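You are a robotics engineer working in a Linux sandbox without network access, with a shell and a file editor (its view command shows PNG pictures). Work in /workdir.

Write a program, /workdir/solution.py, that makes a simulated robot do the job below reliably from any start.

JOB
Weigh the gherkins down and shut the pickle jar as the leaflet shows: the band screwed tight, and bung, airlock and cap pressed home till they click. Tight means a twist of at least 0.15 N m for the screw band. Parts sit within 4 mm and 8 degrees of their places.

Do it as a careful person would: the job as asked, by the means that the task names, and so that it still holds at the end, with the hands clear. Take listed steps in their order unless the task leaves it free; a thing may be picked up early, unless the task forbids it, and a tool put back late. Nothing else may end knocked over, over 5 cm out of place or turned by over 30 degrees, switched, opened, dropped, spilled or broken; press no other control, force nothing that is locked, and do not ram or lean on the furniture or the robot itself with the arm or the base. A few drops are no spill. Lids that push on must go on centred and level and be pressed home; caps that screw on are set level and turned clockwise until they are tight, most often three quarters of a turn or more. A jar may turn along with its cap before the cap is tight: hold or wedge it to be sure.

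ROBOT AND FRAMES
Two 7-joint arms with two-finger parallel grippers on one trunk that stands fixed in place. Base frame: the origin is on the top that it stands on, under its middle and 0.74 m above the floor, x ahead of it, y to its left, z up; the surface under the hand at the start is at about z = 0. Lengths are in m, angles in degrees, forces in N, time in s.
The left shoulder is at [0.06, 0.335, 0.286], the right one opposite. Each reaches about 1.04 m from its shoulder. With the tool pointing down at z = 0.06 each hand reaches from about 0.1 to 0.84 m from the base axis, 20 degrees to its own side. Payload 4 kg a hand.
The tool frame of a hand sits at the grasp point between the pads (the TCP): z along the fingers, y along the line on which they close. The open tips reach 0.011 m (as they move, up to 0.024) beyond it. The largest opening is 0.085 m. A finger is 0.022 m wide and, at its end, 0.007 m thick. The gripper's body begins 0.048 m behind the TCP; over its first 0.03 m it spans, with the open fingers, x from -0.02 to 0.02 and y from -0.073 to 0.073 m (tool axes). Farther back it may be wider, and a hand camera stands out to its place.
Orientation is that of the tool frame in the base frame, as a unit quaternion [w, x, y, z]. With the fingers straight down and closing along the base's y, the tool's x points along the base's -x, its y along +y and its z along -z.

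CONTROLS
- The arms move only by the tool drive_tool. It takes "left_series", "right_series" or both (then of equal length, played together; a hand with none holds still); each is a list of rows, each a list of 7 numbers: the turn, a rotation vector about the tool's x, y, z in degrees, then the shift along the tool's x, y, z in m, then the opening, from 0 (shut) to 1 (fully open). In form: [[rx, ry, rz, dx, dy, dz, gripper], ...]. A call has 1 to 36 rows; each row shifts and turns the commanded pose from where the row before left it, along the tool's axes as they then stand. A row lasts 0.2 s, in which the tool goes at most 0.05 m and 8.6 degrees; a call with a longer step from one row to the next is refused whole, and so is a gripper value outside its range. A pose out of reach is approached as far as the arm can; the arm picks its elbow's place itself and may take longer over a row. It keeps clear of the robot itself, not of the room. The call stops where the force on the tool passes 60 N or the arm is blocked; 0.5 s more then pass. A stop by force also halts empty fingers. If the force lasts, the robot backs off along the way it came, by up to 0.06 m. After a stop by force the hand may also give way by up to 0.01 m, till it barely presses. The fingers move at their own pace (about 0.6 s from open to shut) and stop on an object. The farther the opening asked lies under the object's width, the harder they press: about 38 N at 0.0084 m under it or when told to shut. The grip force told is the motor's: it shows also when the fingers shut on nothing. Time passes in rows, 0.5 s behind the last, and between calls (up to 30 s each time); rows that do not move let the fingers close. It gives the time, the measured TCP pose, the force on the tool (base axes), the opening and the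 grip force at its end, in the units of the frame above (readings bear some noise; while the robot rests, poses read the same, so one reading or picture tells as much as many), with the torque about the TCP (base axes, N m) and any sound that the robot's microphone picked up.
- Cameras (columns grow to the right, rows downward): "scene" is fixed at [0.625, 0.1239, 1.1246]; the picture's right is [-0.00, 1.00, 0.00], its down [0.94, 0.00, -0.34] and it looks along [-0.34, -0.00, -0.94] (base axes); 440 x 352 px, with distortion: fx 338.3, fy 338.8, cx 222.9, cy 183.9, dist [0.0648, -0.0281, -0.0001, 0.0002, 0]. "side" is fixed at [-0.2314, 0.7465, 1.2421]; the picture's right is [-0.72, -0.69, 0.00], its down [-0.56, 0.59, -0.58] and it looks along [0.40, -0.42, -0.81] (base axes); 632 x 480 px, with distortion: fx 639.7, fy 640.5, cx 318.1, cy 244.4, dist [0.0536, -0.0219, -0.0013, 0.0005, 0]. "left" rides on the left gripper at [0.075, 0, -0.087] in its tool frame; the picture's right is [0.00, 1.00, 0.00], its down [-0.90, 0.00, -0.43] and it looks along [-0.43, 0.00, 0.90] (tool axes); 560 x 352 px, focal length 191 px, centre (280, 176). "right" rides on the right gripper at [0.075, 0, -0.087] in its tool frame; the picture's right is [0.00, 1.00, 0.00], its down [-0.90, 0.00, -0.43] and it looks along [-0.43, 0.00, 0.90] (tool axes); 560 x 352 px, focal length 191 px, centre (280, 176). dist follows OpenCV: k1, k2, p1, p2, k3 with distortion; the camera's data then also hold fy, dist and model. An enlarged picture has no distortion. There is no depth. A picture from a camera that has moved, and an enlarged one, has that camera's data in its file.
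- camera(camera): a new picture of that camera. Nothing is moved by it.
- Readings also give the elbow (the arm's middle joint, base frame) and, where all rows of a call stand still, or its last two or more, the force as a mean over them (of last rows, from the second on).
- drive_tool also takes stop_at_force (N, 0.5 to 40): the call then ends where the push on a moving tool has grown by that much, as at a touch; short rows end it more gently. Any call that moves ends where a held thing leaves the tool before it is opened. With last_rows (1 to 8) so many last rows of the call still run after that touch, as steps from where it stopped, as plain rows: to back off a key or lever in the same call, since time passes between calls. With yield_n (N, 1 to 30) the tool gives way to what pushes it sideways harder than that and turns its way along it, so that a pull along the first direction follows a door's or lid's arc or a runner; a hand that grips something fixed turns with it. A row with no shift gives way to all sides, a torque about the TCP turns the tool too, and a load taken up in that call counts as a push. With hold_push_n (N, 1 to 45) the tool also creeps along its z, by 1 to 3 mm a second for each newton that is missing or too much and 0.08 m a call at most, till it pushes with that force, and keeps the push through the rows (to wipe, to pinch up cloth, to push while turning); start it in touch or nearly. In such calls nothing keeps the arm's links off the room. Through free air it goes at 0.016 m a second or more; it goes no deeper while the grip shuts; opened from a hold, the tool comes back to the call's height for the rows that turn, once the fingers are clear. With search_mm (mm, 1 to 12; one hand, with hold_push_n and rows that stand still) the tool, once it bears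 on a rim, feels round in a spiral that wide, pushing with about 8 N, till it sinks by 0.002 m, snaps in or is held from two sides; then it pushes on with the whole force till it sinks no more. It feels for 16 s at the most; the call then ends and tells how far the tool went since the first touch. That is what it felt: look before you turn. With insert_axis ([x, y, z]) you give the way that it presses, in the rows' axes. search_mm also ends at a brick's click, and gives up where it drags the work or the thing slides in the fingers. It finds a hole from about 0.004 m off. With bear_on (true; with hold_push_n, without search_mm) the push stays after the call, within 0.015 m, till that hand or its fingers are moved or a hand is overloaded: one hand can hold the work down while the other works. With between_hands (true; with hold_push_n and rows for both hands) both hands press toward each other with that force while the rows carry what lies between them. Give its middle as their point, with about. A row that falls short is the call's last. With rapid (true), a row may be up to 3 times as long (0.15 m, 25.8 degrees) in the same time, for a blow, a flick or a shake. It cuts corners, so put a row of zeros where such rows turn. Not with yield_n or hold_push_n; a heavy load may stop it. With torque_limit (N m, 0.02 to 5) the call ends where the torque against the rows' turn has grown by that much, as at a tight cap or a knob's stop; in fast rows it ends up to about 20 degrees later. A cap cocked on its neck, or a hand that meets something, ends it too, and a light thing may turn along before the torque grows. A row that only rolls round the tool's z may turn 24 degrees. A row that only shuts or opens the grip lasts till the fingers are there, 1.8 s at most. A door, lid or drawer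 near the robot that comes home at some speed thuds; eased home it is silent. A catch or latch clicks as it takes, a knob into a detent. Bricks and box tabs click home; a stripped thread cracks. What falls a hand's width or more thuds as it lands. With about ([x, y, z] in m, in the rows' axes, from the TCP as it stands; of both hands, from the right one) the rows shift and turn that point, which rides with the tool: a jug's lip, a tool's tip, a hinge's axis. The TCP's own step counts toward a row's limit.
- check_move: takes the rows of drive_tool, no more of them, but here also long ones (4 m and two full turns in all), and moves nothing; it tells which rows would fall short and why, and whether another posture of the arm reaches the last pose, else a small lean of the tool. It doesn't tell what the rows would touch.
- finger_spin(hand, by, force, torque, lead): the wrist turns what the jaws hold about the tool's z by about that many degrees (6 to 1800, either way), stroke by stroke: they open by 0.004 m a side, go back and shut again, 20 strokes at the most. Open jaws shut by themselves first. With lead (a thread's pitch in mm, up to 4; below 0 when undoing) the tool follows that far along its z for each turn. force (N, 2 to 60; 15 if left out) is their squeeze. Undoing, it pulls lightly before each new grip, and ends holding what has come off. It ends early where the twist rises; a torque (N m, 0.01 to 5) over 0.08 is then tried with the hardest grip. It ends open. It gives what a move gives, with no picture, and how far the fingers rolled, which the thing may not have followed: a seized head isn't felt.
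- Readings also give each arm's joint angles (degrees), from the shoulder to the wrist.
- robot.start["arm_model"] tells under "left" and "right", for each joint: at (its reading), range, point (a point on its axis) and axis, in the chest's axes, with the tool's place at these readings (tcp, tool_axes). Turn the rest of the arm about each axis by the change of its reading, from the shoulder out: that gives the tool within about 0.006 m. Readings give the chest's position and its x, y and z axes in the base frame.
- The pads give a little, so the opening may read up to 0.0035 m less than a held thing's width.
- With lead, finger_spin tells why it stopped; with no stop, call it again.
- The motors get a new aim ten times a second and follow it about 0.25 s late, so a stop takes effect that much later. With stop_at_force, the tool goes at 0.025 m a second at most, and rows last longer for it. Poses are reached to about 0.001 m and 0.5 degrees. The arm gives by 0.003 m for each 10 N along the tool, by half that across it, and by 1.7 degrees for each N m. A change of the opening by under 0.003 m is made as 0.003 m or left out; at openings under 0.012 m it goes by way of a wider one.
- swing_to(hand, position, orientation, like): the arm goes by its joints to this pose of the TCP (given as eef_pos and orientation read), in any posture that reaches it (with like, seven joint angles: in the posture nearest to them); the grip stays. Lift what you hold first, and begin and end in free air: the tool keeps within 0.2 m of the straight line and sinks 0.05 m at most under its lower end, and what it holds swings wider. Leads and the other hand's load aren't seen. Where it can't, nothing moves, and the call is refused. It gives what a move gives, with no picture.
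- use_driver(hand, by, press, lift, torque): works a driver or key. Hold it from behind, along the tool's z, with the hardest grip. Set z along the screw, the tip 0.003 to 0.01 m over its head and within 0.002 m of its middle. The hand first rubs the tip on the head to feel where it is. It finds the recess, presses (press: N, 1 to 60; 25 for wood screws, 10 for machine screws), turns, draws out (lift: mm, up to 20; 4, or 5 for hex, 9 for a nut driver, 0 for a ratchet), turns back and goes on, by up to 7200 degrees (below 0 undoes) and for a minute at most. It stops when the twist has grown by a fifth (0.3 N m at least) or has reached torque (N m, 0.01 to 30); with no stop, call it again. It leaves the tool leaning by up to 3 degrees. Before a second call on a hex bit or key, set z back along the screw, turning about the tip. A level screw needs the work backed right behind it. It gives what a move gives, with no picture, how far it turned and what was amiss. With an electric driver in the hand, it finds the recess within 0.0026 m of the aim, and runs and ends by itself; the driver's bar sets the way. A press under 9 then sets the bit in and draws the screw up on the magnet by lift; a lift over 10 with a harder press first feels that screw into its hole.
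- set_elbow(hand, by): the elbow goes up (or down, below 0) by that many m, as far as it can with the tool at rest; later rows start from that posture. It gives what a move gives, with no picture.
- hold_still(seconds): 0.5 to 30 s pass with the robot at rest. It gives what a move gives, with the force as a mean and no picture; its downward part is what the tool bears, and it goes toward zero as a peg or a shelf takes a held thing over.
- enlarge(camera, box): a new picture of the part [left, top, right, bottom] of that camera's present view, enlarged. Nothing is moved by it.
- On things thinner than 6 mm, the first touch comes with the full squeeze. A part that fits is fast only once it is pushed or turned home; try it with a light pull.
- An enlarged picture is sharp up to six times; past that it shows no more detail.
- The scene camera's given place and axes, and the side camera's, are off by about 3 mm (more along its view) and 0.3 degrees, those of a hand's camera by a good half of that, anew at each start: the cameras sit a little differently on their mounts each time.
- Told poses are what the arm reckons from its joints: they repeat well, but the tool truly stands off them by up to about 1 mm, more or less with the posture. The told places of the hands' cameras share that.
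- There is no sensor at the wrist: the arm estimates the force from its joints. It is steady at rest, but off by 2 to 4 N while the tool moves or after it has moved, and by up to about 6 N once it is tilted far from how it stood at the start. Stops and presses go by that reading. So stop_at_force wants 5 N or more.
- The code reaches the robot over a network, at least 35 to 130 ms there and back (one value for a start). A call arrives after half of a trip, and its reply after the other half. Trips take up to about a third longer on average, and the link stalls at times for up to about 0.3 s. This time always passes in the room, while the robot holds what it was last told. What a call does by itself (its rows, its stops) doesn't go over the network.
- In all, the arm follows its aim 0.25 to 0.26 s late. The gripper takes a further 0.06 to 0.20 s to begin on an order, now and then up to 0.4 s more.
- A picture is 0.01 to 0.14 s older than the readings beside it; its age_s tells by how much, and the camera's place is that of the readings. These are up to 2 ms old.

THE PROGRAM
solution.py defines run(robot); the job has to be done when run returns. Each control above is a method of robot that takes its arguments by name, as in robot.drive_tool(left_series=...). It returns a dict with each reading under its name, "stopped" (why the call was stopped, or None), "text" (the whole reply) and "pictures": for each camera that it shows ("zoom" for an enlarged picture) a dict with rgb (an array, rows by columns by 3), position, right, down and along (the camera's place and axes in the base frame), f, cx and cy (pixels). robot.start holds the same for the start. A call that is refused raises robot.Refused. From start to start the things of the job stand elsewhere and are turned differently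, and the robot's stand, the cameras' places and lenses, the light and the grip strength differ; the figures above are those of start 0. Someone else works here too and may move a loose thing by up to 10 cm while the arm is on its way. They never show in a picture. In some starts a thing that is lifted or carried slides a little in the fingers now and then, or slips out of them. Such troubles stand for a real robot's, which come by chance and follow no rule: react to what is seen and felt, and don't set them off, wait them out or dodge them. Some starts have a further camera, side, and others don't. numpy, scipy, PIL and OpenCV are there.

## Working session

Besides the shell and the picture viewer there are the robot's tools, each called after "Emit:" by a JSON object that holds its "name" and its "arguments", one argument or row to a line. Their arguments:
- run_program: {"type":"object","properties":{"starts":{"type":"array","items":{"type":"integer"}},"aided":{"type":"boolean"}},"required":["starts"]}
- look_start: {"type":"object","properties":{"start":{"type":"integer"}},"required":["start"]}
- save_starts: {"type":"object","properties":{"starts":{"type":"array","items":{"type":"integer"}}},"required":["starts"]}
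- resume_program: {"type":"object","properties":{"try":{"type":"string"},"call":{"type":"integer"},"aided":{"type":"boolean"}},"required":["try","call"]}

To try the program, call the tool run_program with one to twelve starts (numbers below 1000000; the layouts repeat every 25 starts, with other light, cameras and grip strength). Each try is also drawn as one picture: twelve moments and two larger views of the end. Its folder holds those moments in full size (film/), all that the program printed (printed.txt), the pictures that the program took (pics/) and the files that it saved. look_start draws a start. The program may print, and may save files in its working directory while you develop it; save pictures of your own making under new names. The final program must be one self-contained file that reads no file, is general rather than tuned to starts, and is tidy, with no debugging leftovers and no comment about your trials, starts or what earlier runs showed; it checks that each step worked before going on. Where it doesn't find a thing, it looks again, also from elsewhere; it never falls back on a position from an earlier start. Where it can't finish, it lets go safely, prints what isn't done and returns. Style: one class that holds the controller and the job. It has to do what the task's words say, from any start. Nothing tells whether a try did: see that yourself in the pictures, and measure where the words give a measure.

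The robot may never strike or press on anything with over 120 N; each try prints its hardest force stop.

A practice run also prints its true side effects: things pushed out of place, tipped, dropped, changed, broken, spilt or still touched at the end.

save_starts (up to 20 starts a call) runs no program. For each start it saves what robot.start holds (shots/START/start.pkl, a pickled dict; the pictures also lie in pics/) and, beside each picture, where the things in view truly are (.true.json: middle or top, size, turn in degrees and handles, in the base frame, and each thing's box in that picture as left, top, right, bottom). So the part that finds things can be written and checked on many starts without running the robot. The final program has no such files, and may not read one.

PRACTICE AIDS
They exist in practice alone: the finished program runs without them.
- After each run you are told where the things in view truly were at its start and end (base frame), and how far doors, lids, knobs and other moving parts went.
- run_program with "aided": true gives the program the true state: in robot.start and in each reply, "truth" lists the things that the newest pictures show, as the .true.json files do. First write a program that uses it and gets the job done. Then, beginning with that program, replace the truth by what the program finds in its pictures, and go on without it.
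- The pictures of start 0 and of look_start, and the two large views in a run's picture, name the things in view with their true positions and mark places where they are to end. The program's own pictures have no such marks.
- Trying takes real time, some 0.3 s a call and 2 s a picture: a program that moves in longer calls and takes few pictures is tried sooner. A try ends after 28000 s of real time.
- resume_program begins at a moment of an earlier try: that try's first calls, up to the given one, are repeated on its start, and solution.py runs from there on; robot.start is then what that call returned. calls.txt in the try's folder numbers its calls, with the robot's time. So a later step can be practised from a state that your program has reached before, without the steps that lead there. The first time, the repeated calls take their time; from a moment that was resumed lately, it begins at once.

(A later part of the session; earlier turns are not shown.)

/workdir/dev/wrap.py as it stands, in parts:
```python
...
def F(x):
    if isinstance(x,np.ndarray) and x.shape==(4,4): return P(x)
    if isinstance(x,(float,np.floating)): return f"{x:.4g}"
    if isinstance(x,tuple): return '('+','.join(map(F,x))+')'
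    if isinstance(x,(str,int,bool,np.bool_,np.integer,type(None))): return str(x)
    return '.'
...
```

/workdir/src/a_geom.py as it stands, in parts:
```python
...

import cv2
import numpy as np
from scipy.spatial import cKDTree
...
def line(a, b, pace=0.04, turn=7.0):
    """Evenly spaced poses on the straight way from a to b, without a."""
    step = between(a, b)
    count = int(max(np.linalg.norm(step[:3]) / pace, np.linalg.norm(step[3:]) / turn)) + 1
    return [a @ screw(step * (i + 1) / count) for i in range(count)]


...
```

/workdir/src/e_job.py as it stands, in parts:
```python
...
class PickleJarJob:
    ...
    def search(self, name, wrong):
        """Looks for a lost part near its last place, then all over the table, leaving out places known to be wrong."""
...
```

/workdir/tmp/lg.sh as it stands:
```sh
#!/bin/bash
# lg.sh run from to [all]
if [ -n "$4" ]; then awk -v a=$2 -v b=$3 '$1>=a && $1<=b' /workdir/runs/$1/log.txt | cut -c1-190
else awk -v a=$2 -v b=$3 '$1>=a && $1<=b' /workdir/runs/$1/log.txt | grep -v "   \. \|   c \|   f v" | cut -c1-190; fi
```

View /workdir/tmp/m.png

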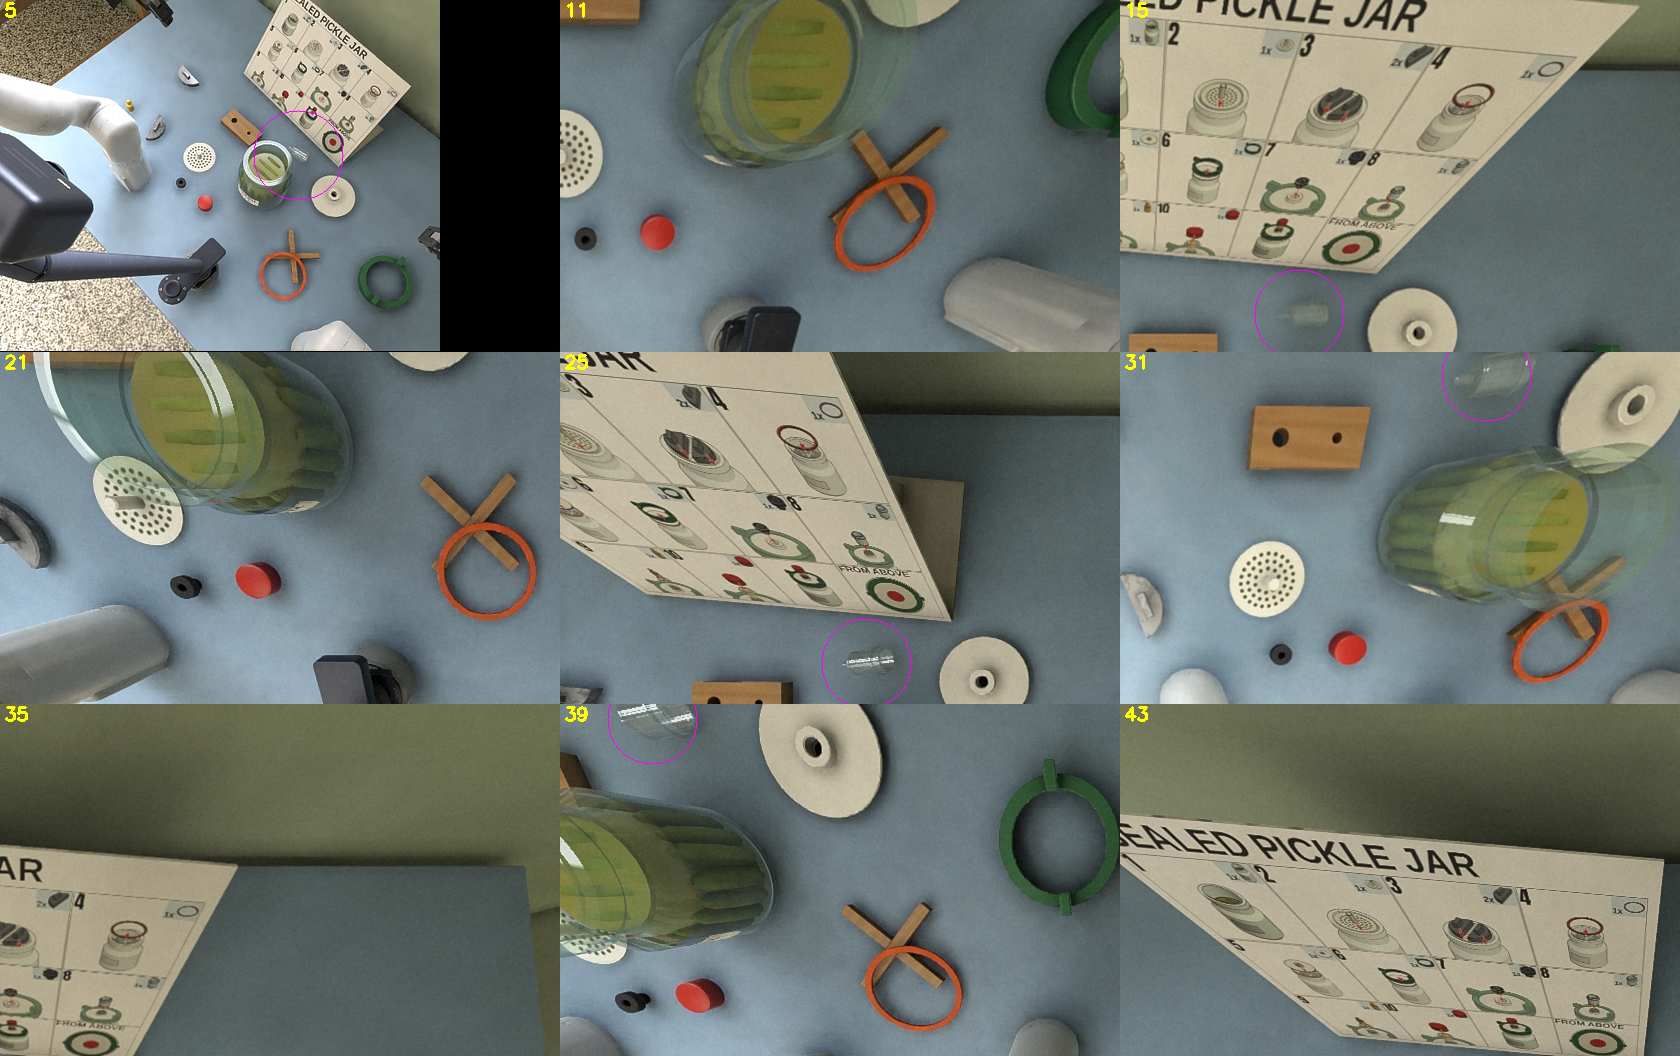

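```bash
cd /workdir; tmp/lg.sh 042_start15 145 196 a | grep -v "   c "; grep -n "sits seal" runs/0{36,42}_start*/log.txt | grep False
```

```text
 145        f v145 [1.0, 1.0, 0.5, 0.0, 0.0, 0.0] su 0.82 [-0.2 -0.3 -0.1  0.   0.   0. ]
 145    = sight -> True (340.2,0.0,0.0 y0 t0.0)T(340,0,88 f0 y-90 t0)
 145       f v145 [2.0, 2.0, 2.0, 2.0, 2.0, 3.0] su 0.90 [-0.  -0.4  1.9 -0.1 -0.  -0.1]
 145   = inspect right weight 2 -> (340.5,0.7,131.9 y90 t0.1) T(341,28,146 f130 y90 t0) T(341,-27,146 f130 y-90 t0)
 145   = sits weight 2 -> True 
 145  = fit_part weight 2 -> None 
 145  { fit_part seal
 145   { pick seal
 145    = plan seal -> (12.78,right,653) 
 146       . drive r (291.2,1.3,228.3 y-0 t165.7) F [-1.1  2.6  0.4] w85.3/0  Mz-0.24
 147       . swing r (109.2,-66.6,158.3 y15 t170.1) F [-0.6  2.6 -1.2] w85.3/0  [ 68  12   2 126  10  48  48]
 148       . swing r (99.1,-69.6,98.3 y15 t169.7) F [-1.3  2.2  0.7] w85.3/0  [ 70  20   2 133  15  34  44]
 150        f v150 [4.0, 4.0, 4.0, 5.0, 5.0, 0.0] su 0.93 [-0.2  1.1  7.1  1.1 -6.6  0. ]
 150    = measure right seal -> True (100.0,-126.8,7.1 y-0 t6.7)T(100,-127,9 f-1 y-3 t6)
 150    = plan seal -> (13.7,right,651) 
 151       . drive r (99.3,-68.5,99.1 y15 t169.9) F [-1.   1.2 -0.4] w22.7/0  Mz0.12
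 152       . swing r (102.0,-66.1,104.7 y15 t166.9) F [-1.3  1.6  0.5] w22.7/0  [ 68  21   2 129  15  39  42]
 153        . drive r (91.3,-69.8,61.3 y15 t166.5) F [-1.2  0.  -1.1] w22.7/0  Mz0.24
 154         . drive r (83.8,-71.9,31.7 y15 t166.5) F [-1.1  1.   0.5] w22.7/0  Mz0.26
 154     = feel right -> 0.001297 
 155        . drive r (84.0,-71.9,31.8 y15 t166.5) F [-0.6  0.5  0. ] w7.3/29  Mz0.25
 155    = close_on right -> True 
 156       . drive r (84.5,-71.6,61.5 y15 t166.5) F [-0.6  0.5  0.4] w7.3/30  Mz-0.14
 158        f v158 [1.0, 0.4, 0.4, 0.4, 0.6, 0.7] su 0.86 [ 2.   0.1 -0.7 -0.6  0.4 -1. ]
 158        f v158 [5.0, 0.4, 5.0, 0.6, 8.0, 1.0] su 0.86 [ 2.9 -0.2 -1.6 -0.1  0.4 -0.1]
 158    = measure_hold -> None seal(103.6,-126.1,37.0 y1 t7.1)T(104,-126,39 f29 y2 t7)
 158   = pick seal -> True 
 158   { lower seal
 159       . swing r (186.1,-77.0,261.1 y15 t166.5) F [-0.7  1.4 -3.4] w7.3/30  [ 56   8  -1 109   9  74  36]
 160       . swing r (389.4,-21.5,257.1 y89 t159.4) F [-1.9  1.8 -0.9] w7.3/29  [ 50  34   3  73 -13  91 -35]
 162        f v162 [3.0, 3.0, 0.5, 0.0, 0.0, 0.0] su 0.72 [ 0.1 -1.3  0.3  0.   0.   0. ]
 162    = sight -> True (340.2,-1.3,0.0 y0 t0.0)T(340,0,88 f0 y-90 t0)
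 163       . swing r (283.6,-1.8,225.7 y89 t159.6) F [-2.2  0.7 -0.9] w7.3/29  [ 62  30   0  86  -9  83 -24]
 165        f v165 [1.0, 0.4, 0.4, 0.4, 0.6, 0.7] su 0.86 [-0.9 -0.6 -0.   0.2  0.3 -0.1]
 165        f v165 [5.0, 0.4, 5.0, 0.6, 8.0, 1.0] su 0.86 [-1.3 -0.5  0.   0.1  0.3 -0.5]
 165    = measure_hold -> None seal(339.9,-2.1,200.0 y75 t0.5)T(340,0,202 f199 y77 t1)
 166       . drive r (282.9,-0.4,211.8 y89 t159.4) F [-0.8  1.2 -1.8] w7.3/30  Mz0.10
 167       . drive r (284.7,-0.9,205.3 y89 t159.2) F [-0.7  0.9 -1.8] w7.3/30  Mz0.22
 168       . drive r (283.3,-0.5,204.2 y89 t158.7) F [-0.8  1.4 -2.2] w7.3/30  Mz0.10
 169       . drive r (283.3,-1.2,205.5 y89 t159.5) F [ 0.1  0.8 -2. ] w7.3/30  Mz-0.08
 170       . drive r (284.4,-0.4,205.3 y89 t159.2) F [ 0.6  1.3 -2.4] w7.3/30  Mz-0.05
 171        . drive r (284.2,-0.7,201.7 y89 t158.8) F [ 0.4 -0.1 -0.9] w7.3/30 STOP Mz0.00
 172        . drive r (283.7,-0.6,201.6 y89 t159.1) F [-0.2  0.3 -0.9] w7.3/30 STOP Mz0.03
 172    = feel right -> 0.008549 (340.3,-1.3,176.8 y75 t0.3)
 172   = lower seal -> True 
 173      . drive r (283.7,-0.7,201.7 y89 t159.1) F [-0.2  0.1 -1.3] w7.3/5  Mz0.02
 174      . drive r (284.2,-0.3,201.8 y89 t159.1) F [-0.1  0.  -1.3] w13.5/0  Mz-0.01
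 175      . drive r (283.8,-0.5,251.6 y89 t159.2) F [-1.   2.4 -1.9] w13.5/0  Mz-0.10
 176       . drive r (283.9,-0.6,251.6 y89 t159.1) F [-1.1  2.6 -2.1] w84.8/0  Mz-0.11
 177       . swing r (339.4,-21.9,255.3 y89 t159.2) F [-1.4  1.1 -1.1] w84.8/0  [ 56  30  -1  80 -11  88 -31]
 179       f v179 [2.0, 2.0, 2.0, 2.0, 2.0, 0.0] su 0.94 [ 0.6  0.5  2.4 -0.7  0.3  0. ]
 179   = inspect right seal -> (340.9,-0.8,174.4 y75 t0.7) T(340,1,176 f172 y76 t1)
 179   = sits seal -> False 
 179   { pick seal
 179    = plan seal -> (5.636,right,1552) 
 180       . drive r (339.2,-21.9,255.1 y89 t159.2) F [-1.5  1.  -1.1] w84.8/0  Mz0.06
 181       . swing r (381.6,-40.2,274.7 y45 t179.2) F [-1.8  3.5 -0.5] w84.8/0  [42 19  0 89  0 72 -3]
 183        f v183 [4.0, 4.0, 4.0, 5.0, 5.0, 0.0] su 0.98 [-0.6  1.  -0.7 -0.8 -0.2  0. ]
 183    = measure right seal -> True (340.3,0.1,173.7 y75 t1.4)T(340,1,176 f172 y76 t1)
 183    = plan seal -> (5.33,right,1552) 
 184       . drive r (381.6,-40.5,275.4 y45 t179.2) F [-1.1  3.4 -0.4] w22.7/0  Mz0.08
 185       . swing r (381.1,-37.9,274.4 y45 t178.5) F [-1.3  3.1 -0.3] w22.7/0  [43 20  0 88 -1 73 -2]
 186        . drive r (380.6,-38.6,230.1 y45 t178.8) F [-1.6  3.5  0.4] w22.7/0  Mz0.02
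 187         . drive r (380.7,-39.6,199.8 y45 t178.2) F [-1.6  1.3  1. ] w22.7/0  Mz0.25
 187     = feel right -> 0.0001087 
 188        . drive r (380.8,-39.6,200.7 y45 t178.3) F [-2.2  0.6  2.9] w0.0/25  Mz0.17
 189        . drive r (380.3,-39.8,199.5 y45 t178.3) F [-1.2  1.5  0.7] w22.7/0  Mz0.17
 190        . drive r (381.3,-37.9,276.2 y45 t178.4) F [-0.5  1.2  0.7] w22.7/0  Mz0.00
 190    = close_on right -> False 
 190    = plan seal -> (5.504,right,1460) 
 191       . drive r (381.3,-38.1,275.4 y45 t178.3) F [-0.4  1.1  0.7] w85.3/0  Mz0.02
 192       . swing r (369.1,-46.8,275.3 y30 t178.6) F [0.2 0.4 0.6] w85.3/0  [44 18 -2 91  0 72 13]
 194        f v194 [4.0, 4.0, 4.0, 5.0, 5.0, 0.0] su 0.97 [-0.6  0.1 -1.1  1.2 -0.4  0. ]
 194    = measure right seal -> True (339.7,0.2,172.6 y75 t0.3)T(340,0,174 f172 y77 t0)
 194    { search seal .
 195        . swing r (227.2,-335.2,517.1 y-14 t159.9) F [ 0.1  0.5 -1.9] w85.3/0  [  0 -30  -1  90   0 100  11]
 196        . drive l (227.2,335.2,516.6 y53 t160.0) F [ 1.4  0.6 -0.9] w85.3/0  Mz0.01
runs/042_start15/log.txt:247: 179   = sits seal -> False 
runs/042_start9/log.txt:248: 177   = sits seal -> False 
```

```bash
cd /workdir; tmp/lg.sh 042_start11 240 364 a | grep -v "   c \|   f v" | cut -c1-130
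```

```text
 240      . drive r (400.0,-1.5,265.7 y-0 t176.7) F [ 0.1  1.1 -2.1] w24.4/0  Mz-0.13
 241       . drive r (400.2,-1.0,265.5 y-0 t176.7) F [-0.2  0.4 -1.4] w85.1/0  Mz-0.11
 242       . swing r (294.3,-0.4,245.2 y-0 t176.7) F [ 0.7  2.3 -1.5] w85.1/0  [51 18  2 97  2 67 52]
 244   = inspect right band -> (339.2,-0.7,164.3 y0 t0.7) T(340,0,188 f165 y180 t0)
 244   = sits band -> True 
 244  = fit_part band -> None 
 244  { tighten
 245      . swing r (401.5,-0.1,269.2 y180 t179.9) F [-1.8  0.6 -0.5] w85.1/0  [  42   24    3   82   -1   73 -135]
 246      . drive r (401.2,-0.6,269.9 y180 t180.0) F [-1.   1.  -0.4] w26.4/0  Mz-0.12
 247       . drive r (401.2,-0.3,248.7 y180 t179.9) F [0.6 1.7 0.5] w26.4/0  Mz0.09
 248        . drive r (401.4,-0.9,219.2 y-180 t179.8) F [0.4 1.2 0. ] w26.4/0  Mz-0.06
 248    = feel right -> 0.0004215 
 249       . drive r (401.4,-0.7,219.1 y-180 t179.9) F [0.4 1.5 0.3] w12.1/35  Mz-0.16
 249   = close_on right -> True 
 249   { twist right 120 True
 250       . drive r (401.4,-0.7,219.1 y-180 t179.9) F [0.4 1.8 0.4] w12.1/34  Mz-0.17
 251       . drive r (400.8,-8.9,219.0 y172 t179.9) F [ 1.3  2.3 -0.5] w12.1/35  Mz-0.04
 252       . drive r (398.9,-17.5,219.1 y164 t180.0) F [ 0.7  3.4 -1.7] w12.1/34  Mz-0.01
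 253       . drive r (396.3,-25.6,218.8 y156 t180.0) F [ 0.6  2.5 -1.1] w12.1/35  Mz-0.14
 254       . drive r (392.1,-33.2,218.6 y148 t179.9) F [ 2.8  2.8 -1.1] w12.1/35  Mz-0.07
 255       . drive r (387.1,-40.2,218.5 y140 t179.9) F [0.8 2.2 2.5] w12.1/35  Mz0.02
 256       . drive r (380.9,-46.5,218.4 y132 t179.9) F [3.7 0.9 2. ] w12.1/35  Mz-0.13
 257       . drive r (374.0,-51.5,218.0 y124 t179.9) F [ 2.5 -0.1  3.1] w12.1/35  Mz0.02
 258       . drive r (366.7,-56.0,218.0 y116 t179.7) F [1.8 0.4 2.8] w12.1/34  Mz-0.14
 259       . drive r (358.5,-59.0,218.1 y108 t179.7) F [3.9 2.2 2.2] w12.1/34  Mz-0.16
 260       . drive r (350.2,-61.2,218.0 y100 t179.7) F [2.5 0.2 3.6] w12.1/35  Mz-0.09
 261       . drive r (341.8,-62.0,217.9 y92 t179.6) F [3.  0.9 4.9] w12.1/35  Mz-0.07
 262       . drive r (333.2,-61.7,217.7 y84 t179.6) F [2.6 2.1 2.7] w12.1/36  Mz-0.03
 263       . drive r (324.4,-60.2,217.6 y76 t179.5) F [1.2 0.  1.8] w12.1/35  Mz-0.22
 264       . drive r (316.5,-57.8,217.4 y68 t179.5) F [3.1 0.  3.5] w12.1/34  Mz-0.03
 265       . drive r (308.5,-53.8,217.4 y60 t179.4) F [3.1 1.5 4.8] w12.1/35  Mz-0.13
 266       . drive r (308.5,-53.8,217.5 y60 t179.6) F [-0.1  0.9  1.4] w12.1/34  Mz-0.03
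 266   = twist right -> (120.1,False) 
 267      . drive r (308.4,-53.8,217.3 y60 t179.6) F [ 0.2  2.2 -1. ] w24.0/0  Mz0.09
 268      . drive r (308.2,-54.0,267.2 y60 t179.5) F [-0.9  2.2 -0.5] w24.0/0  Mz-0.09
 269       . drive r (308.3,-53.9,267.1 y60 t179.5) F [-0.9  2.4 -0.5] w84.7/0  Mz-0.11
 270       . swing r (313.7,-43.6,241.7 y60 t179.6) F [-1.1  0.4  0.9] w84.7/0  [ 48  14   1 103  -1  63 -11]
 272   = inspect right band -> (338.7,-1.7,162.0 y-120 t0.1) T(340,0,186 f163 y60 t0)
 273      . swing r (307.8,-55.7,266.9 y60 t179.8) F [ 0.4  1.9 -0.9] w84.7/0  [ 47  11   1 102   0  67 -12]
 274      . drive r (307.9,-55.5,266.6 y60 t179.9) F [ 0.   1.2 -0.2] w25.5/0  Mz-0.03
 275       . drive r (308.1,-55.8,245.6 y61 t179.9) F [0.  0.2 0.1] w25.5/0  Mz0.16
 276        . drive r (308.1,-55.6,217.2 y60 t179.9) F [1.3 0.3 0.3] w25.5/0  Mz0.00
 276    = feel right -> 0.0007339 
 277       . drive r (308.0,-55.6,217.2 y60 t179.9) F [1.3 1.2 0.2] w12.1/36  Mz0.01
 277   = close_on right -> True 
 277   { twist right 170 False
 278       . drive r (308.1,-55.8,217.1 y60 t179.7) F [-3.7 -5.  28.8] w12.1/34  Mz0.07
 279       . drive r (303.5,-52.9,216.9 y55 t179.7) F [-4.9 -6.9 32. ] w12.1/35  Mz0.13
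 280       . drive r (299.2,-49.5,216.9 y50 t179.6) F [-6.7 -7.8 30.2] w12.1/35  Mz-0.05
 281       . drive r (294.6,-45.7,216.6 y45 t179.6) F [-4.2 -5.9 30.3] w12.1/35  Mz-0.04
 282       . drive r (290.8,-41.4,216.7 y40 t179.7) F [-6.2 -5.9 28.4] w12.1/34  Mz0.05
 283       . drive r (287.7,-37.3,216.4 y36 t179.7) F [-6.6 -4.  29.9] w12.1/35  Mz-0.05
 284       . drive r (284.4,-32.2,216.2 y30 t179.6) F [-5.  -5.2 26.8] w12.1/35  Mz-0.13
 285       . drive r (282.1,-27.6,216.1 y25 t179.5) F [-6.  -3.7 28.1] w12.1/35  Mz-0.10
 286       . drive r (279.8,-22.2,215.8 y20 t179.7) F [-6.4 -3.9 29.6] w12.1/34  Mz-0.16
 287       . drive r (278.1,-16.8,215.7 y15 t179.6) F [-4.4 -3.2 28.4] w12.1/35  Mz-0.19
 288       . drive r (276.9,-11.4,215.7 y10 t179.5) F [-4.9 -4.2 32.7] w12.1/35  Mz-0.14
 289       . drive r (276.1,-5.7,215.4 y5 t179.5) F [-2.8 -1.5 26.5] w12.1/35  Mz-0.12
 290       . drive r (275.8,-0.2,215.5 y0 t179.5) F [-4.4 -1.6 28.4] w12.1/35  Mz-0.05
 291       . drive r (276.3,5.3,215.2 y-5 t179.4) F [-4.6 -1.6 32.1] w12.1/34  Mz-0.10
 292       . drive r (276.9,10.9,214.9 y-10 t179.3) F [-3.3 -1.9 29. ] w12.1/34  Mz-0.12
 293       . drive r (278.2,16.3,214.8 y-15 t179.4) F [-4.9 -2.7 30.3] w12.1/34  Mz-0.30
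 294       . drive r (279.7,21.4,214.8 y-20 t179.2) F [-4.5 -0.2 29.5] w12.1/35  Mz-0.21
 295       . drive r (282.2,26.7,214.8 y-25 t179.3) F [-3.8 -1.4 29.5] w12.1/34  Mz-0.25
 296       . drive r (284.6,31.7,214.5 y-30 t179.3) F [-1.5 -2.  28.1] w12.1/35  Mz-0.16
 297       . drive r (287.6,36.2,214.3 y-35 t179.2) F [-2.1 -1.3 30.4] w12.1/35  Mz-0.08
 298       . drive r (290.8,40.4,214.4 y-40 t179.3) F [-2.1 -2.5 29. ] w12.1/34  Mz-0.11
 299       . drive r (294.8,44.8,214.1 y-45 t179.2) F [-2.6 -1.8 30.4] w12.1/35  Mz-0.22
 300       . drive r (298.8,48.5,214.1 y-50 t179.2) F [-1.9 -1.2 30.3] w12.1/35  Mz-0.11
 301       . drive r (302.7,51.6,214.1 y-55 t179.2) F [ 0.4  1.8 29.1] w12.1/35  Mz-0.08
 302       . drive r (307.9,55.1,213.9 y-60 t179.3) F [-2.1 -0.5 32. ] w12.1/35  Mz-0.21
 303       . drive r (312.9,57.3,213.8 y-65 t179.4) F [-0.2  0.5 28.6] w12.1/35  Mz-0.03
 304       . drive r (317.9,59.4,213.8 y-70 t179.2) F [-1.2 -0.5 30.4] w12.1/34  Mz0.02
 305       . drive r (323.2,61.1,213.3 y-75 t179.2) F [-2.1 -1.4 31.4] w12.1/35  Mz-0.02
 306       . drive r (328.2,62.0,213.4 y-80 t179.3) F [-0.3 -2.9 30.3] w12.1/35  Mz-0.25
 307       . drive r (334.0,63.0,213.2 y-85 t179.2) F [-0.8 -0.6 28.6] w12.1/35  Mz0.07
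 308       . drive r (339.8,63.1,213.2 y-90 t179.2) F [-2.6 -2.9 28.3] w12.1/35  Mz0.00
 309       . drive r (345.0,62.9,212.9 y-95 t179.3) F [-2.3 -1.4 28.6] w12.1/34  Mz0.09
 310       . drive r (350.6,62.3,212.9 y-100 t179.3) F [-1.4 -0.3 31.3] w12.1/35  Mz0.06
 311       . drive r (355.7,61.1,212.7 y-105 t179.3) F [-0.3 -1.6 28.9] w12.1/35  Mz-0.03
 312       . drive r (361.0,59.6,212.6 y-110 t179.3) F [-1.2 -0.8 30.9] w12.1/35  Mz0.00
 313       . drive r (360.9,59.6,212.6 y-110 t179.3) F [3.6 3.5 9.1] w12.1/35  Mz0.20
 313   = twist right -> (169.6,False) 
 314      . drive r (360.9,59.6,212.5 y-110 t179.3) F [0.1 1.1 0.8] w24.0/0  Mz0.05
 315      . drive r (357.7,57.9,257.1 y-110 t179.7) F [ 0.8  1.  -0.8] w24.0/0  Mz-0.27
 316       . drive r (358.0,57.9,257.0 y-110 t179.7) F [ 0.8  0.9 -0.9] w85.1/0  Mz-0.26
 317       . swing r (377.9,37.1,240.4 y-110 t179.6) F [ 0.   1.9 -0.5] w85.1/0  [ 50  27  -1  83   0  70 158]
 319   = inspect right band -> (340.9,-1.0,159.1 y70 t0.3) T(340,0,183 f160 y-110 t0)
 320      . swing r (361.5,57.1,263.5 y70 t179.8) F [ 0.1  0.1 -0.7] w85.1/0  [ 51  27   1  80  -1  74 -18]
 321      . drive r (361.5,57.1,263.6 y71 t179.7) F [-0.2  0.1 -0.8] w26.0/0  Mz-0.06
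 322       . drive r (361.7,57.6,243.2 y70 t179.6) F [-0.3  0.   1.9] w26.0/0  Mz0.12
 323        . drive r (361.7,57.7,213.0 y71 t179.7) F [0.5 1.4 0.1] w26.0/0  Mz0.08
 323    = feel right -> 0.0006325 
 324       . drive r (361.0,57.9,213.1 y70 t179.6) F [-0.8  0.4 -0.8] w12.1/35  Mz0.00
 324   = close_on right -> True 
 324   { twist right 180 False
 325       . drive r (361.5,58.2,213.0 y70 t179.7) F [-5.7 -6.6 29.5] w12.1/35  Mz-0.16
 326       . drive r (366.2,55.9,212.9 y65 t179.5) F [-8.4 -5.2 29.5] w12.1/35  Mz-0.16
 327       . drive r (371.7,54.9,212.8 y61 t179.6) F [-6.  -4.6 28.1] w12.1/34  Mz-0.22
 328       . drive r (376.5,51.9,212.6 y56 t179.3) F [-8.  -4.6 31.7] w12.1/34  Mz-0.16
 329       . drive r (380.7,48.7,212.5 y51 t179.4) F [-6.9 -5.1 30.6] w12.1/34  Mz-0.10
 330       . drive r (385.3,45.3,212.4 y46 t179.4) F [-8.3 -4.1 29.9] w12.1/35  Mz0.10
 331       . drive r (388.8,41.2,212.3 y41 t179.4) F [-7.  -4.  29.2] w12.1/35  Mz-0.05
 332       . drive r (392.4,37.3,212.2 y36 t179.4) F [-6.2 -3.  28.9] w12.1/34  Mz-0.05
 333       . drive r (395.2,33.0,212.0 y31 t179.2) F [-7.3 -2.7 29.3] w12.1/35  Mz0.18
 334       . drive r (397.6,28.3,211.9 y26 t179.0) F [-7.3 -1.6 29.5] w12.1/35  Mz0.12
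 335       . drive r (399.9,23.8,211.6 y21 t179.1) F [-7.2 -3.2 30.8] w12.1/35  Mz0.11
 336       . drive r (402.3,18.8,211.8 y16 t179.2) F [-6.3 -1.1 32. ] w12.1/35  Mz0.24
 337       . drive r (403.4,13.4,211.6 y11 t179.0) F [-6.8 -2.8 27.4] w12.1/35  Mz0.05
 338       . drive r (403.9,8.3,211.7 y6 t179.0) F [-7.1 -3.4 28.9] w12.1/35  Mz0.37
 339       . drive r (404.3,3.1,211.3 y1 t179.0) F [-6.7 -2.7 30.9] w12.1/35  Mz0.42
 340       . drive r (404.5,-1.9,211.3 y-3 t179.0) F [-8.2 -2.5 30.9] w12.1/34  Mz0.41
 341       . drive r (404.0,-6.3,211.2 y-9 t178.9) F [-7.6  2.7 29.2] w12.1/35  Mz0.03
 342       . drive r (403.4,-8.9,211.1 y-13 t178.8) F [-6.   5.1 29.8] w12.1/35  Mz0.03
 343       . drive r (404.2,-12.2,211.1 y-19 t178.4) F [-1.9 10.4 29.1] w12.1/35  Mz0.04
 344       . drive r (405.4,-15.6,211.2 y-24 t178.0) F [ 2.8 11.8 29.3] w12.1/34  Mz-0.04
 345       . drive r (406.9,-21.3,211.5 y-30 t177.6) F [ 7.9 12.3 27.8] w12.3/34  Mz-0.29
 346       . drive r (407.7,-28.0,211.6 y-35 t177.5) F [16.7 11.2 28.8] w12.3/35  Mz-0.24
 347       . drive r (407.2,-35.2,211.4 y-40 t177.4) F [18.5  5.4 28.6] w12.3/35  Mz-0.22
 348       . drive r (404.3,-41.5,210.7 y-45 t177.6) F [20.3  1.  28.9] w12.3/35  Mz-0.16
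 349       . drive r (399.5,-46.8,209.9 y-50 t178.0) F [18.4 -1.5 32.8] w12.3/34  Mz0.32
 350       . drive r (393.3,-50.7,209.3 y-54 t177.8) F [15.4 -2.7 30.1] w12.3/34  Mz0.60
 351       . drive r (387.4,-53.5,208.7 y-58 t178.3) F [12.6 -3.1 30.2] w12.8/35  Mz0.43
 352       . drive r (381.8,-55.5,208.4 y-63 t178.6) F [11.1 -1.  32.3] w12.8/35  Mz0.98
 353       . drive r (378.8,-57.1,208.2 y-65 t179.0) F [10.7 -2.2 31.4] w12.8/35  Mz0.98
 354       . drive r (375.1,-59.1,208.2 y-66 t179.2) F [ 9.5 -3.8  9.7] w12.1/35  Mz0.22
 355       . drive r (375.1,-59.0,208.2 y-66 t179.3) F [ 5.7 -3.5 10.8] w12.1/35  Mz-0.08
 355   = twist right -> (136.4,True) 
 356      . drive r (375.1,-59.1,208.1 y-66 t179.3) F [ 2.   1.9 -0.2] w24.0/0  Mz0.14
 357      . drive r (370.6,-56.4,252.5 y-65 t179.2) F [ 0.7  1.6 -0.1] w24.0/0  Mz-0.12
 358       . drive r (370.3,-56.3,252.6 y-65 t179.2) F [0.9 1.9 0.5] w85.1/0  Mz-0.15
 359       . swing r (319.7,44.8,241.1 y-65 t179.1) F [ 0.8  0.8 -1.5] w85.1/0  [ 56  24   0  89   0  68 120]
 362       . swing r (271.6,-41.1,344.4 y30 t179.8) F [0.8 2.8 0.1] w85.1/0  [49  7  6 93 -1 81 24]
 364   = inspect right band -> (349.4,-5.1,158.3 y-66 t0.7) T(351,-4,181 f158 y114 t0)
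 364  = tighten -> None 
 364  { fit_part bung
 364   { pick bung
 364    = plan bung -> None 
```

```bash
cd /workdir; grep -H "SLIP" runs/0{2,3,4}*_start*/log.txt | cut -c6-200; ls runs | tr '\n' ' '
```

```text
042_start12/log.txt: 128    SLIP swing_to the weight 2 slipped out of the hand ['(376.0,-53.5,266.4 y-178 t179.5)', '(227.9,-334.9,516.9 y-45 t160.3)']
042_start5/log.txt:  73    SLIP swing_to the weight 1 slipped out of the hand ['(351.8,383.2,87.7 y92 t179.6)', '(227.7,-335.2,516.5 y-7 t159.9)']
042_start5/log.txt:  88    SLIP drive_tool the weight 1 slipped out of the hand ['(342.4,390.6,81.2 y93 t179.6)', '(227.6,-335.0,516.5 y-7 t159.9)']
042_start5/log.txt: 153    SLIP swing_to the weight 2 slipped out of the hand ['(516.0,246.9,173.4 y60 t175.2)', '(226.8,-335.7,516.4 y-7 t159.9)']
042_start8/log.txt: 366    SLIP swing_to the bung slipped out of the hand ['(227.4,334.5,516.6 y6 t160.0)', '(247.5,-190.7,166.4 y136 t147.5)']
042_start9/log.txt: 201     SLIP drive_tool the seal slipped out of the hand ['(227.8,335.1,517.0 y53 t160.0)', '(528.7,-8.5,200.3 y30 t179.4)']
002_start0 003_start0 004_start4 005_start0 006_start0 007_start0 008_start0 009_start0 010_start0 011_start0 012_start0 013_start0 014_start0 015_start0 016_start0 017_start0 018_start0 019_start0 019_start3 020_start1 020_start2 020_start4 020_start5 020_start6 020_start7 020_start8 020_start9 021_start0 021_start1 022_start1 023_start1 024_start1 025_start1 026_start1 027_start1 028_start1 029_start1 030_start0 030_start1 031_start2 031_start3 031_start4 031_start5 031_start6 031_start7 032_start6 033_start6 034_start6 035_start6 036_start0 036_start10 036_start3 036_start4 036_start5 036_start7 036_start8 036_start9 037_start5 038_start0 039_start0 040_start0 041_start0 042_start11 042_start12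 042_start13 042_start14 042_start15 042_start16 042_start4 042_start5 042_start8 042_start9 
```

```bash
cd /workdir; cat > tmp/tq.py <<'E'
import re,glob,numpy as np,pickle
import matplotlib; matplotlib.use('Agg'); import matplotlib.pyplot as plt
out={}
for f in sorted(glob.glob('/workdir/runs/0[34]*_start*/log.txt')):
    L=open(f).read().split('\n'); c=None; on=False; strokes=[]; tot=0
    for l in L:
        m=re.search(r'= inspect \w+ band -> \(([-\d.]+),([-\d.]+)',l)
        if m: c=np.array([float(m[1]),float(m[2])])/1e3
        if '{ twist' in l: on=True; cur=[]; light='True' in l; continue
        if '= twist' in l:
            on=False; strokes.append((light,tot,np.array(cur))); tot+=float(re.search(r'\(([-\d.]+),',l)[1])
        m=re.search(r'drive \w \(([-\d.]+),([-\d.]+),([-\d.]+) y(-?\d+) .*F \[(.*)\] w.*Mz([-\d.]+)',l)
        if on and m and c is not None:
            p=np.array([float(m[1]),float(m[2])])/1e3-c; F=np.array(m[5].split(),float)
            if not cur: y0=float(m[4])
            cur.append(((y0-float(m[4])+20)%360-20,p[0]*F[1]-p[1]*F[0]+float(m[6]),F[2],float(m[3]),np.hypot(*p)))
    if strokes: out[f.split('/')[-2]]=strokes
pickle.dump(out,open('/workdir/tmp/tq.pkl','wb'))
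n=len(out); fig,ax=plt.subplots((n+3)//4,4,figsize=(16,2.1*((n+3)//4)))
for a,(k,st) in zip(ax.ravel(),out.items()):
    for light,tot,d in st:
        if len(d): a.plot(tot+d[:,0],d[:,1],'.-')
    a.set_title(k,fontsize=8); a.set_ylim(-0.6,1.6); a.grid()
plt.tight_layout(); plt.savefig('/workdir/tmp/m.png',dpi=90); print(n)
E
python3 tmp/tq.py
```

```text
Traceback (most recent call last):
  File "/workdir/tmp/tq.py", line 2, in <module>
    import matplotlib; matplotlib.use('Agg'); import matplotlib.pyplot as plt
    ^^^^^^^^^^^^^^^^^
ModuleNotFoundError: No module named 'matplotlib'
```

```bash
cd /workdir; python3 - <<'E'
s=open('tmp/tq.py').read()
s=s.replace("import matplotlib; matplotlib.use('Agg'); import matplotlib.pyplot as plt\n","import cv2\n")
s=s[:s.index("n=len(out)")]+'''
n=len(out); W,H=400,170; M=np.full(((n+3)//4*H,4*W,3),255,np.uint8)
for i,(k,st) in enumerate(out.items()):
    x0,y0=i%4*W,i//4*H
    X=lambda a:x0+int(a*0.85)+10; Y=lambda t:y0+int((1.5-t)*H/2.1)
    for t in(0,0.5,1): cv2.line(M,(X(0),Y(t)),(X(440),Y(t)),(200,200,200))
    cv2.line(M,(X(360),Y(-.5)),(X(360),Y(1.4)),(200,200,200))
    for j,(light,tot,d) in enumerate(st):
        if len(d): cv2.polylines(M,[np.array([(X(tot+a),Y(t)) for a,t in d[:,:2]])],False,[(200,0,0),(0,130,0),(0,0,220),(0,0,0)][j%4],1,cv2.LINE_AA)
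    cv2.putText(M,k,(x0+12,y0+14),0,0.45,(0,0,0))
cv2.imwrite('/workdir/tmp/m.png',M); print(n)
'''
open('tmp/tq.py','w').write(s)
E
python3 tmp/tq.py; grep -H "left the tool" runs/0{2,3}*_start*/log.txt | cut -c6-170 | head -30
```

```text
21
021_start1/log.txt: 375       >> drive_tool ['stopped in row 9 (left hand): the held thing left the tool; the commanded pose is now the measured one']
021_start1/log.txt: 456       >> drive_tool ['stopped in row 9 (left hand): the held thing left the tool; the commanded pose is now the measured one']
023_start1/log.txt:   6    >> drive_tool ['stopped in row 2 (left hand): the held thing left the tool; the commanded pose is now the measured one']
030_start1/log.txt:  86      >> drive_tool ['stopped in row 4 (left hand): the held thing left the tool; the commanded pose is now the measured one']
031_start5/log.txt: 102      >> swing_to ['stopped (left hand): the held thing left the tool; the commanded pose is now the measured one', 'stopped (left hand): the 
```

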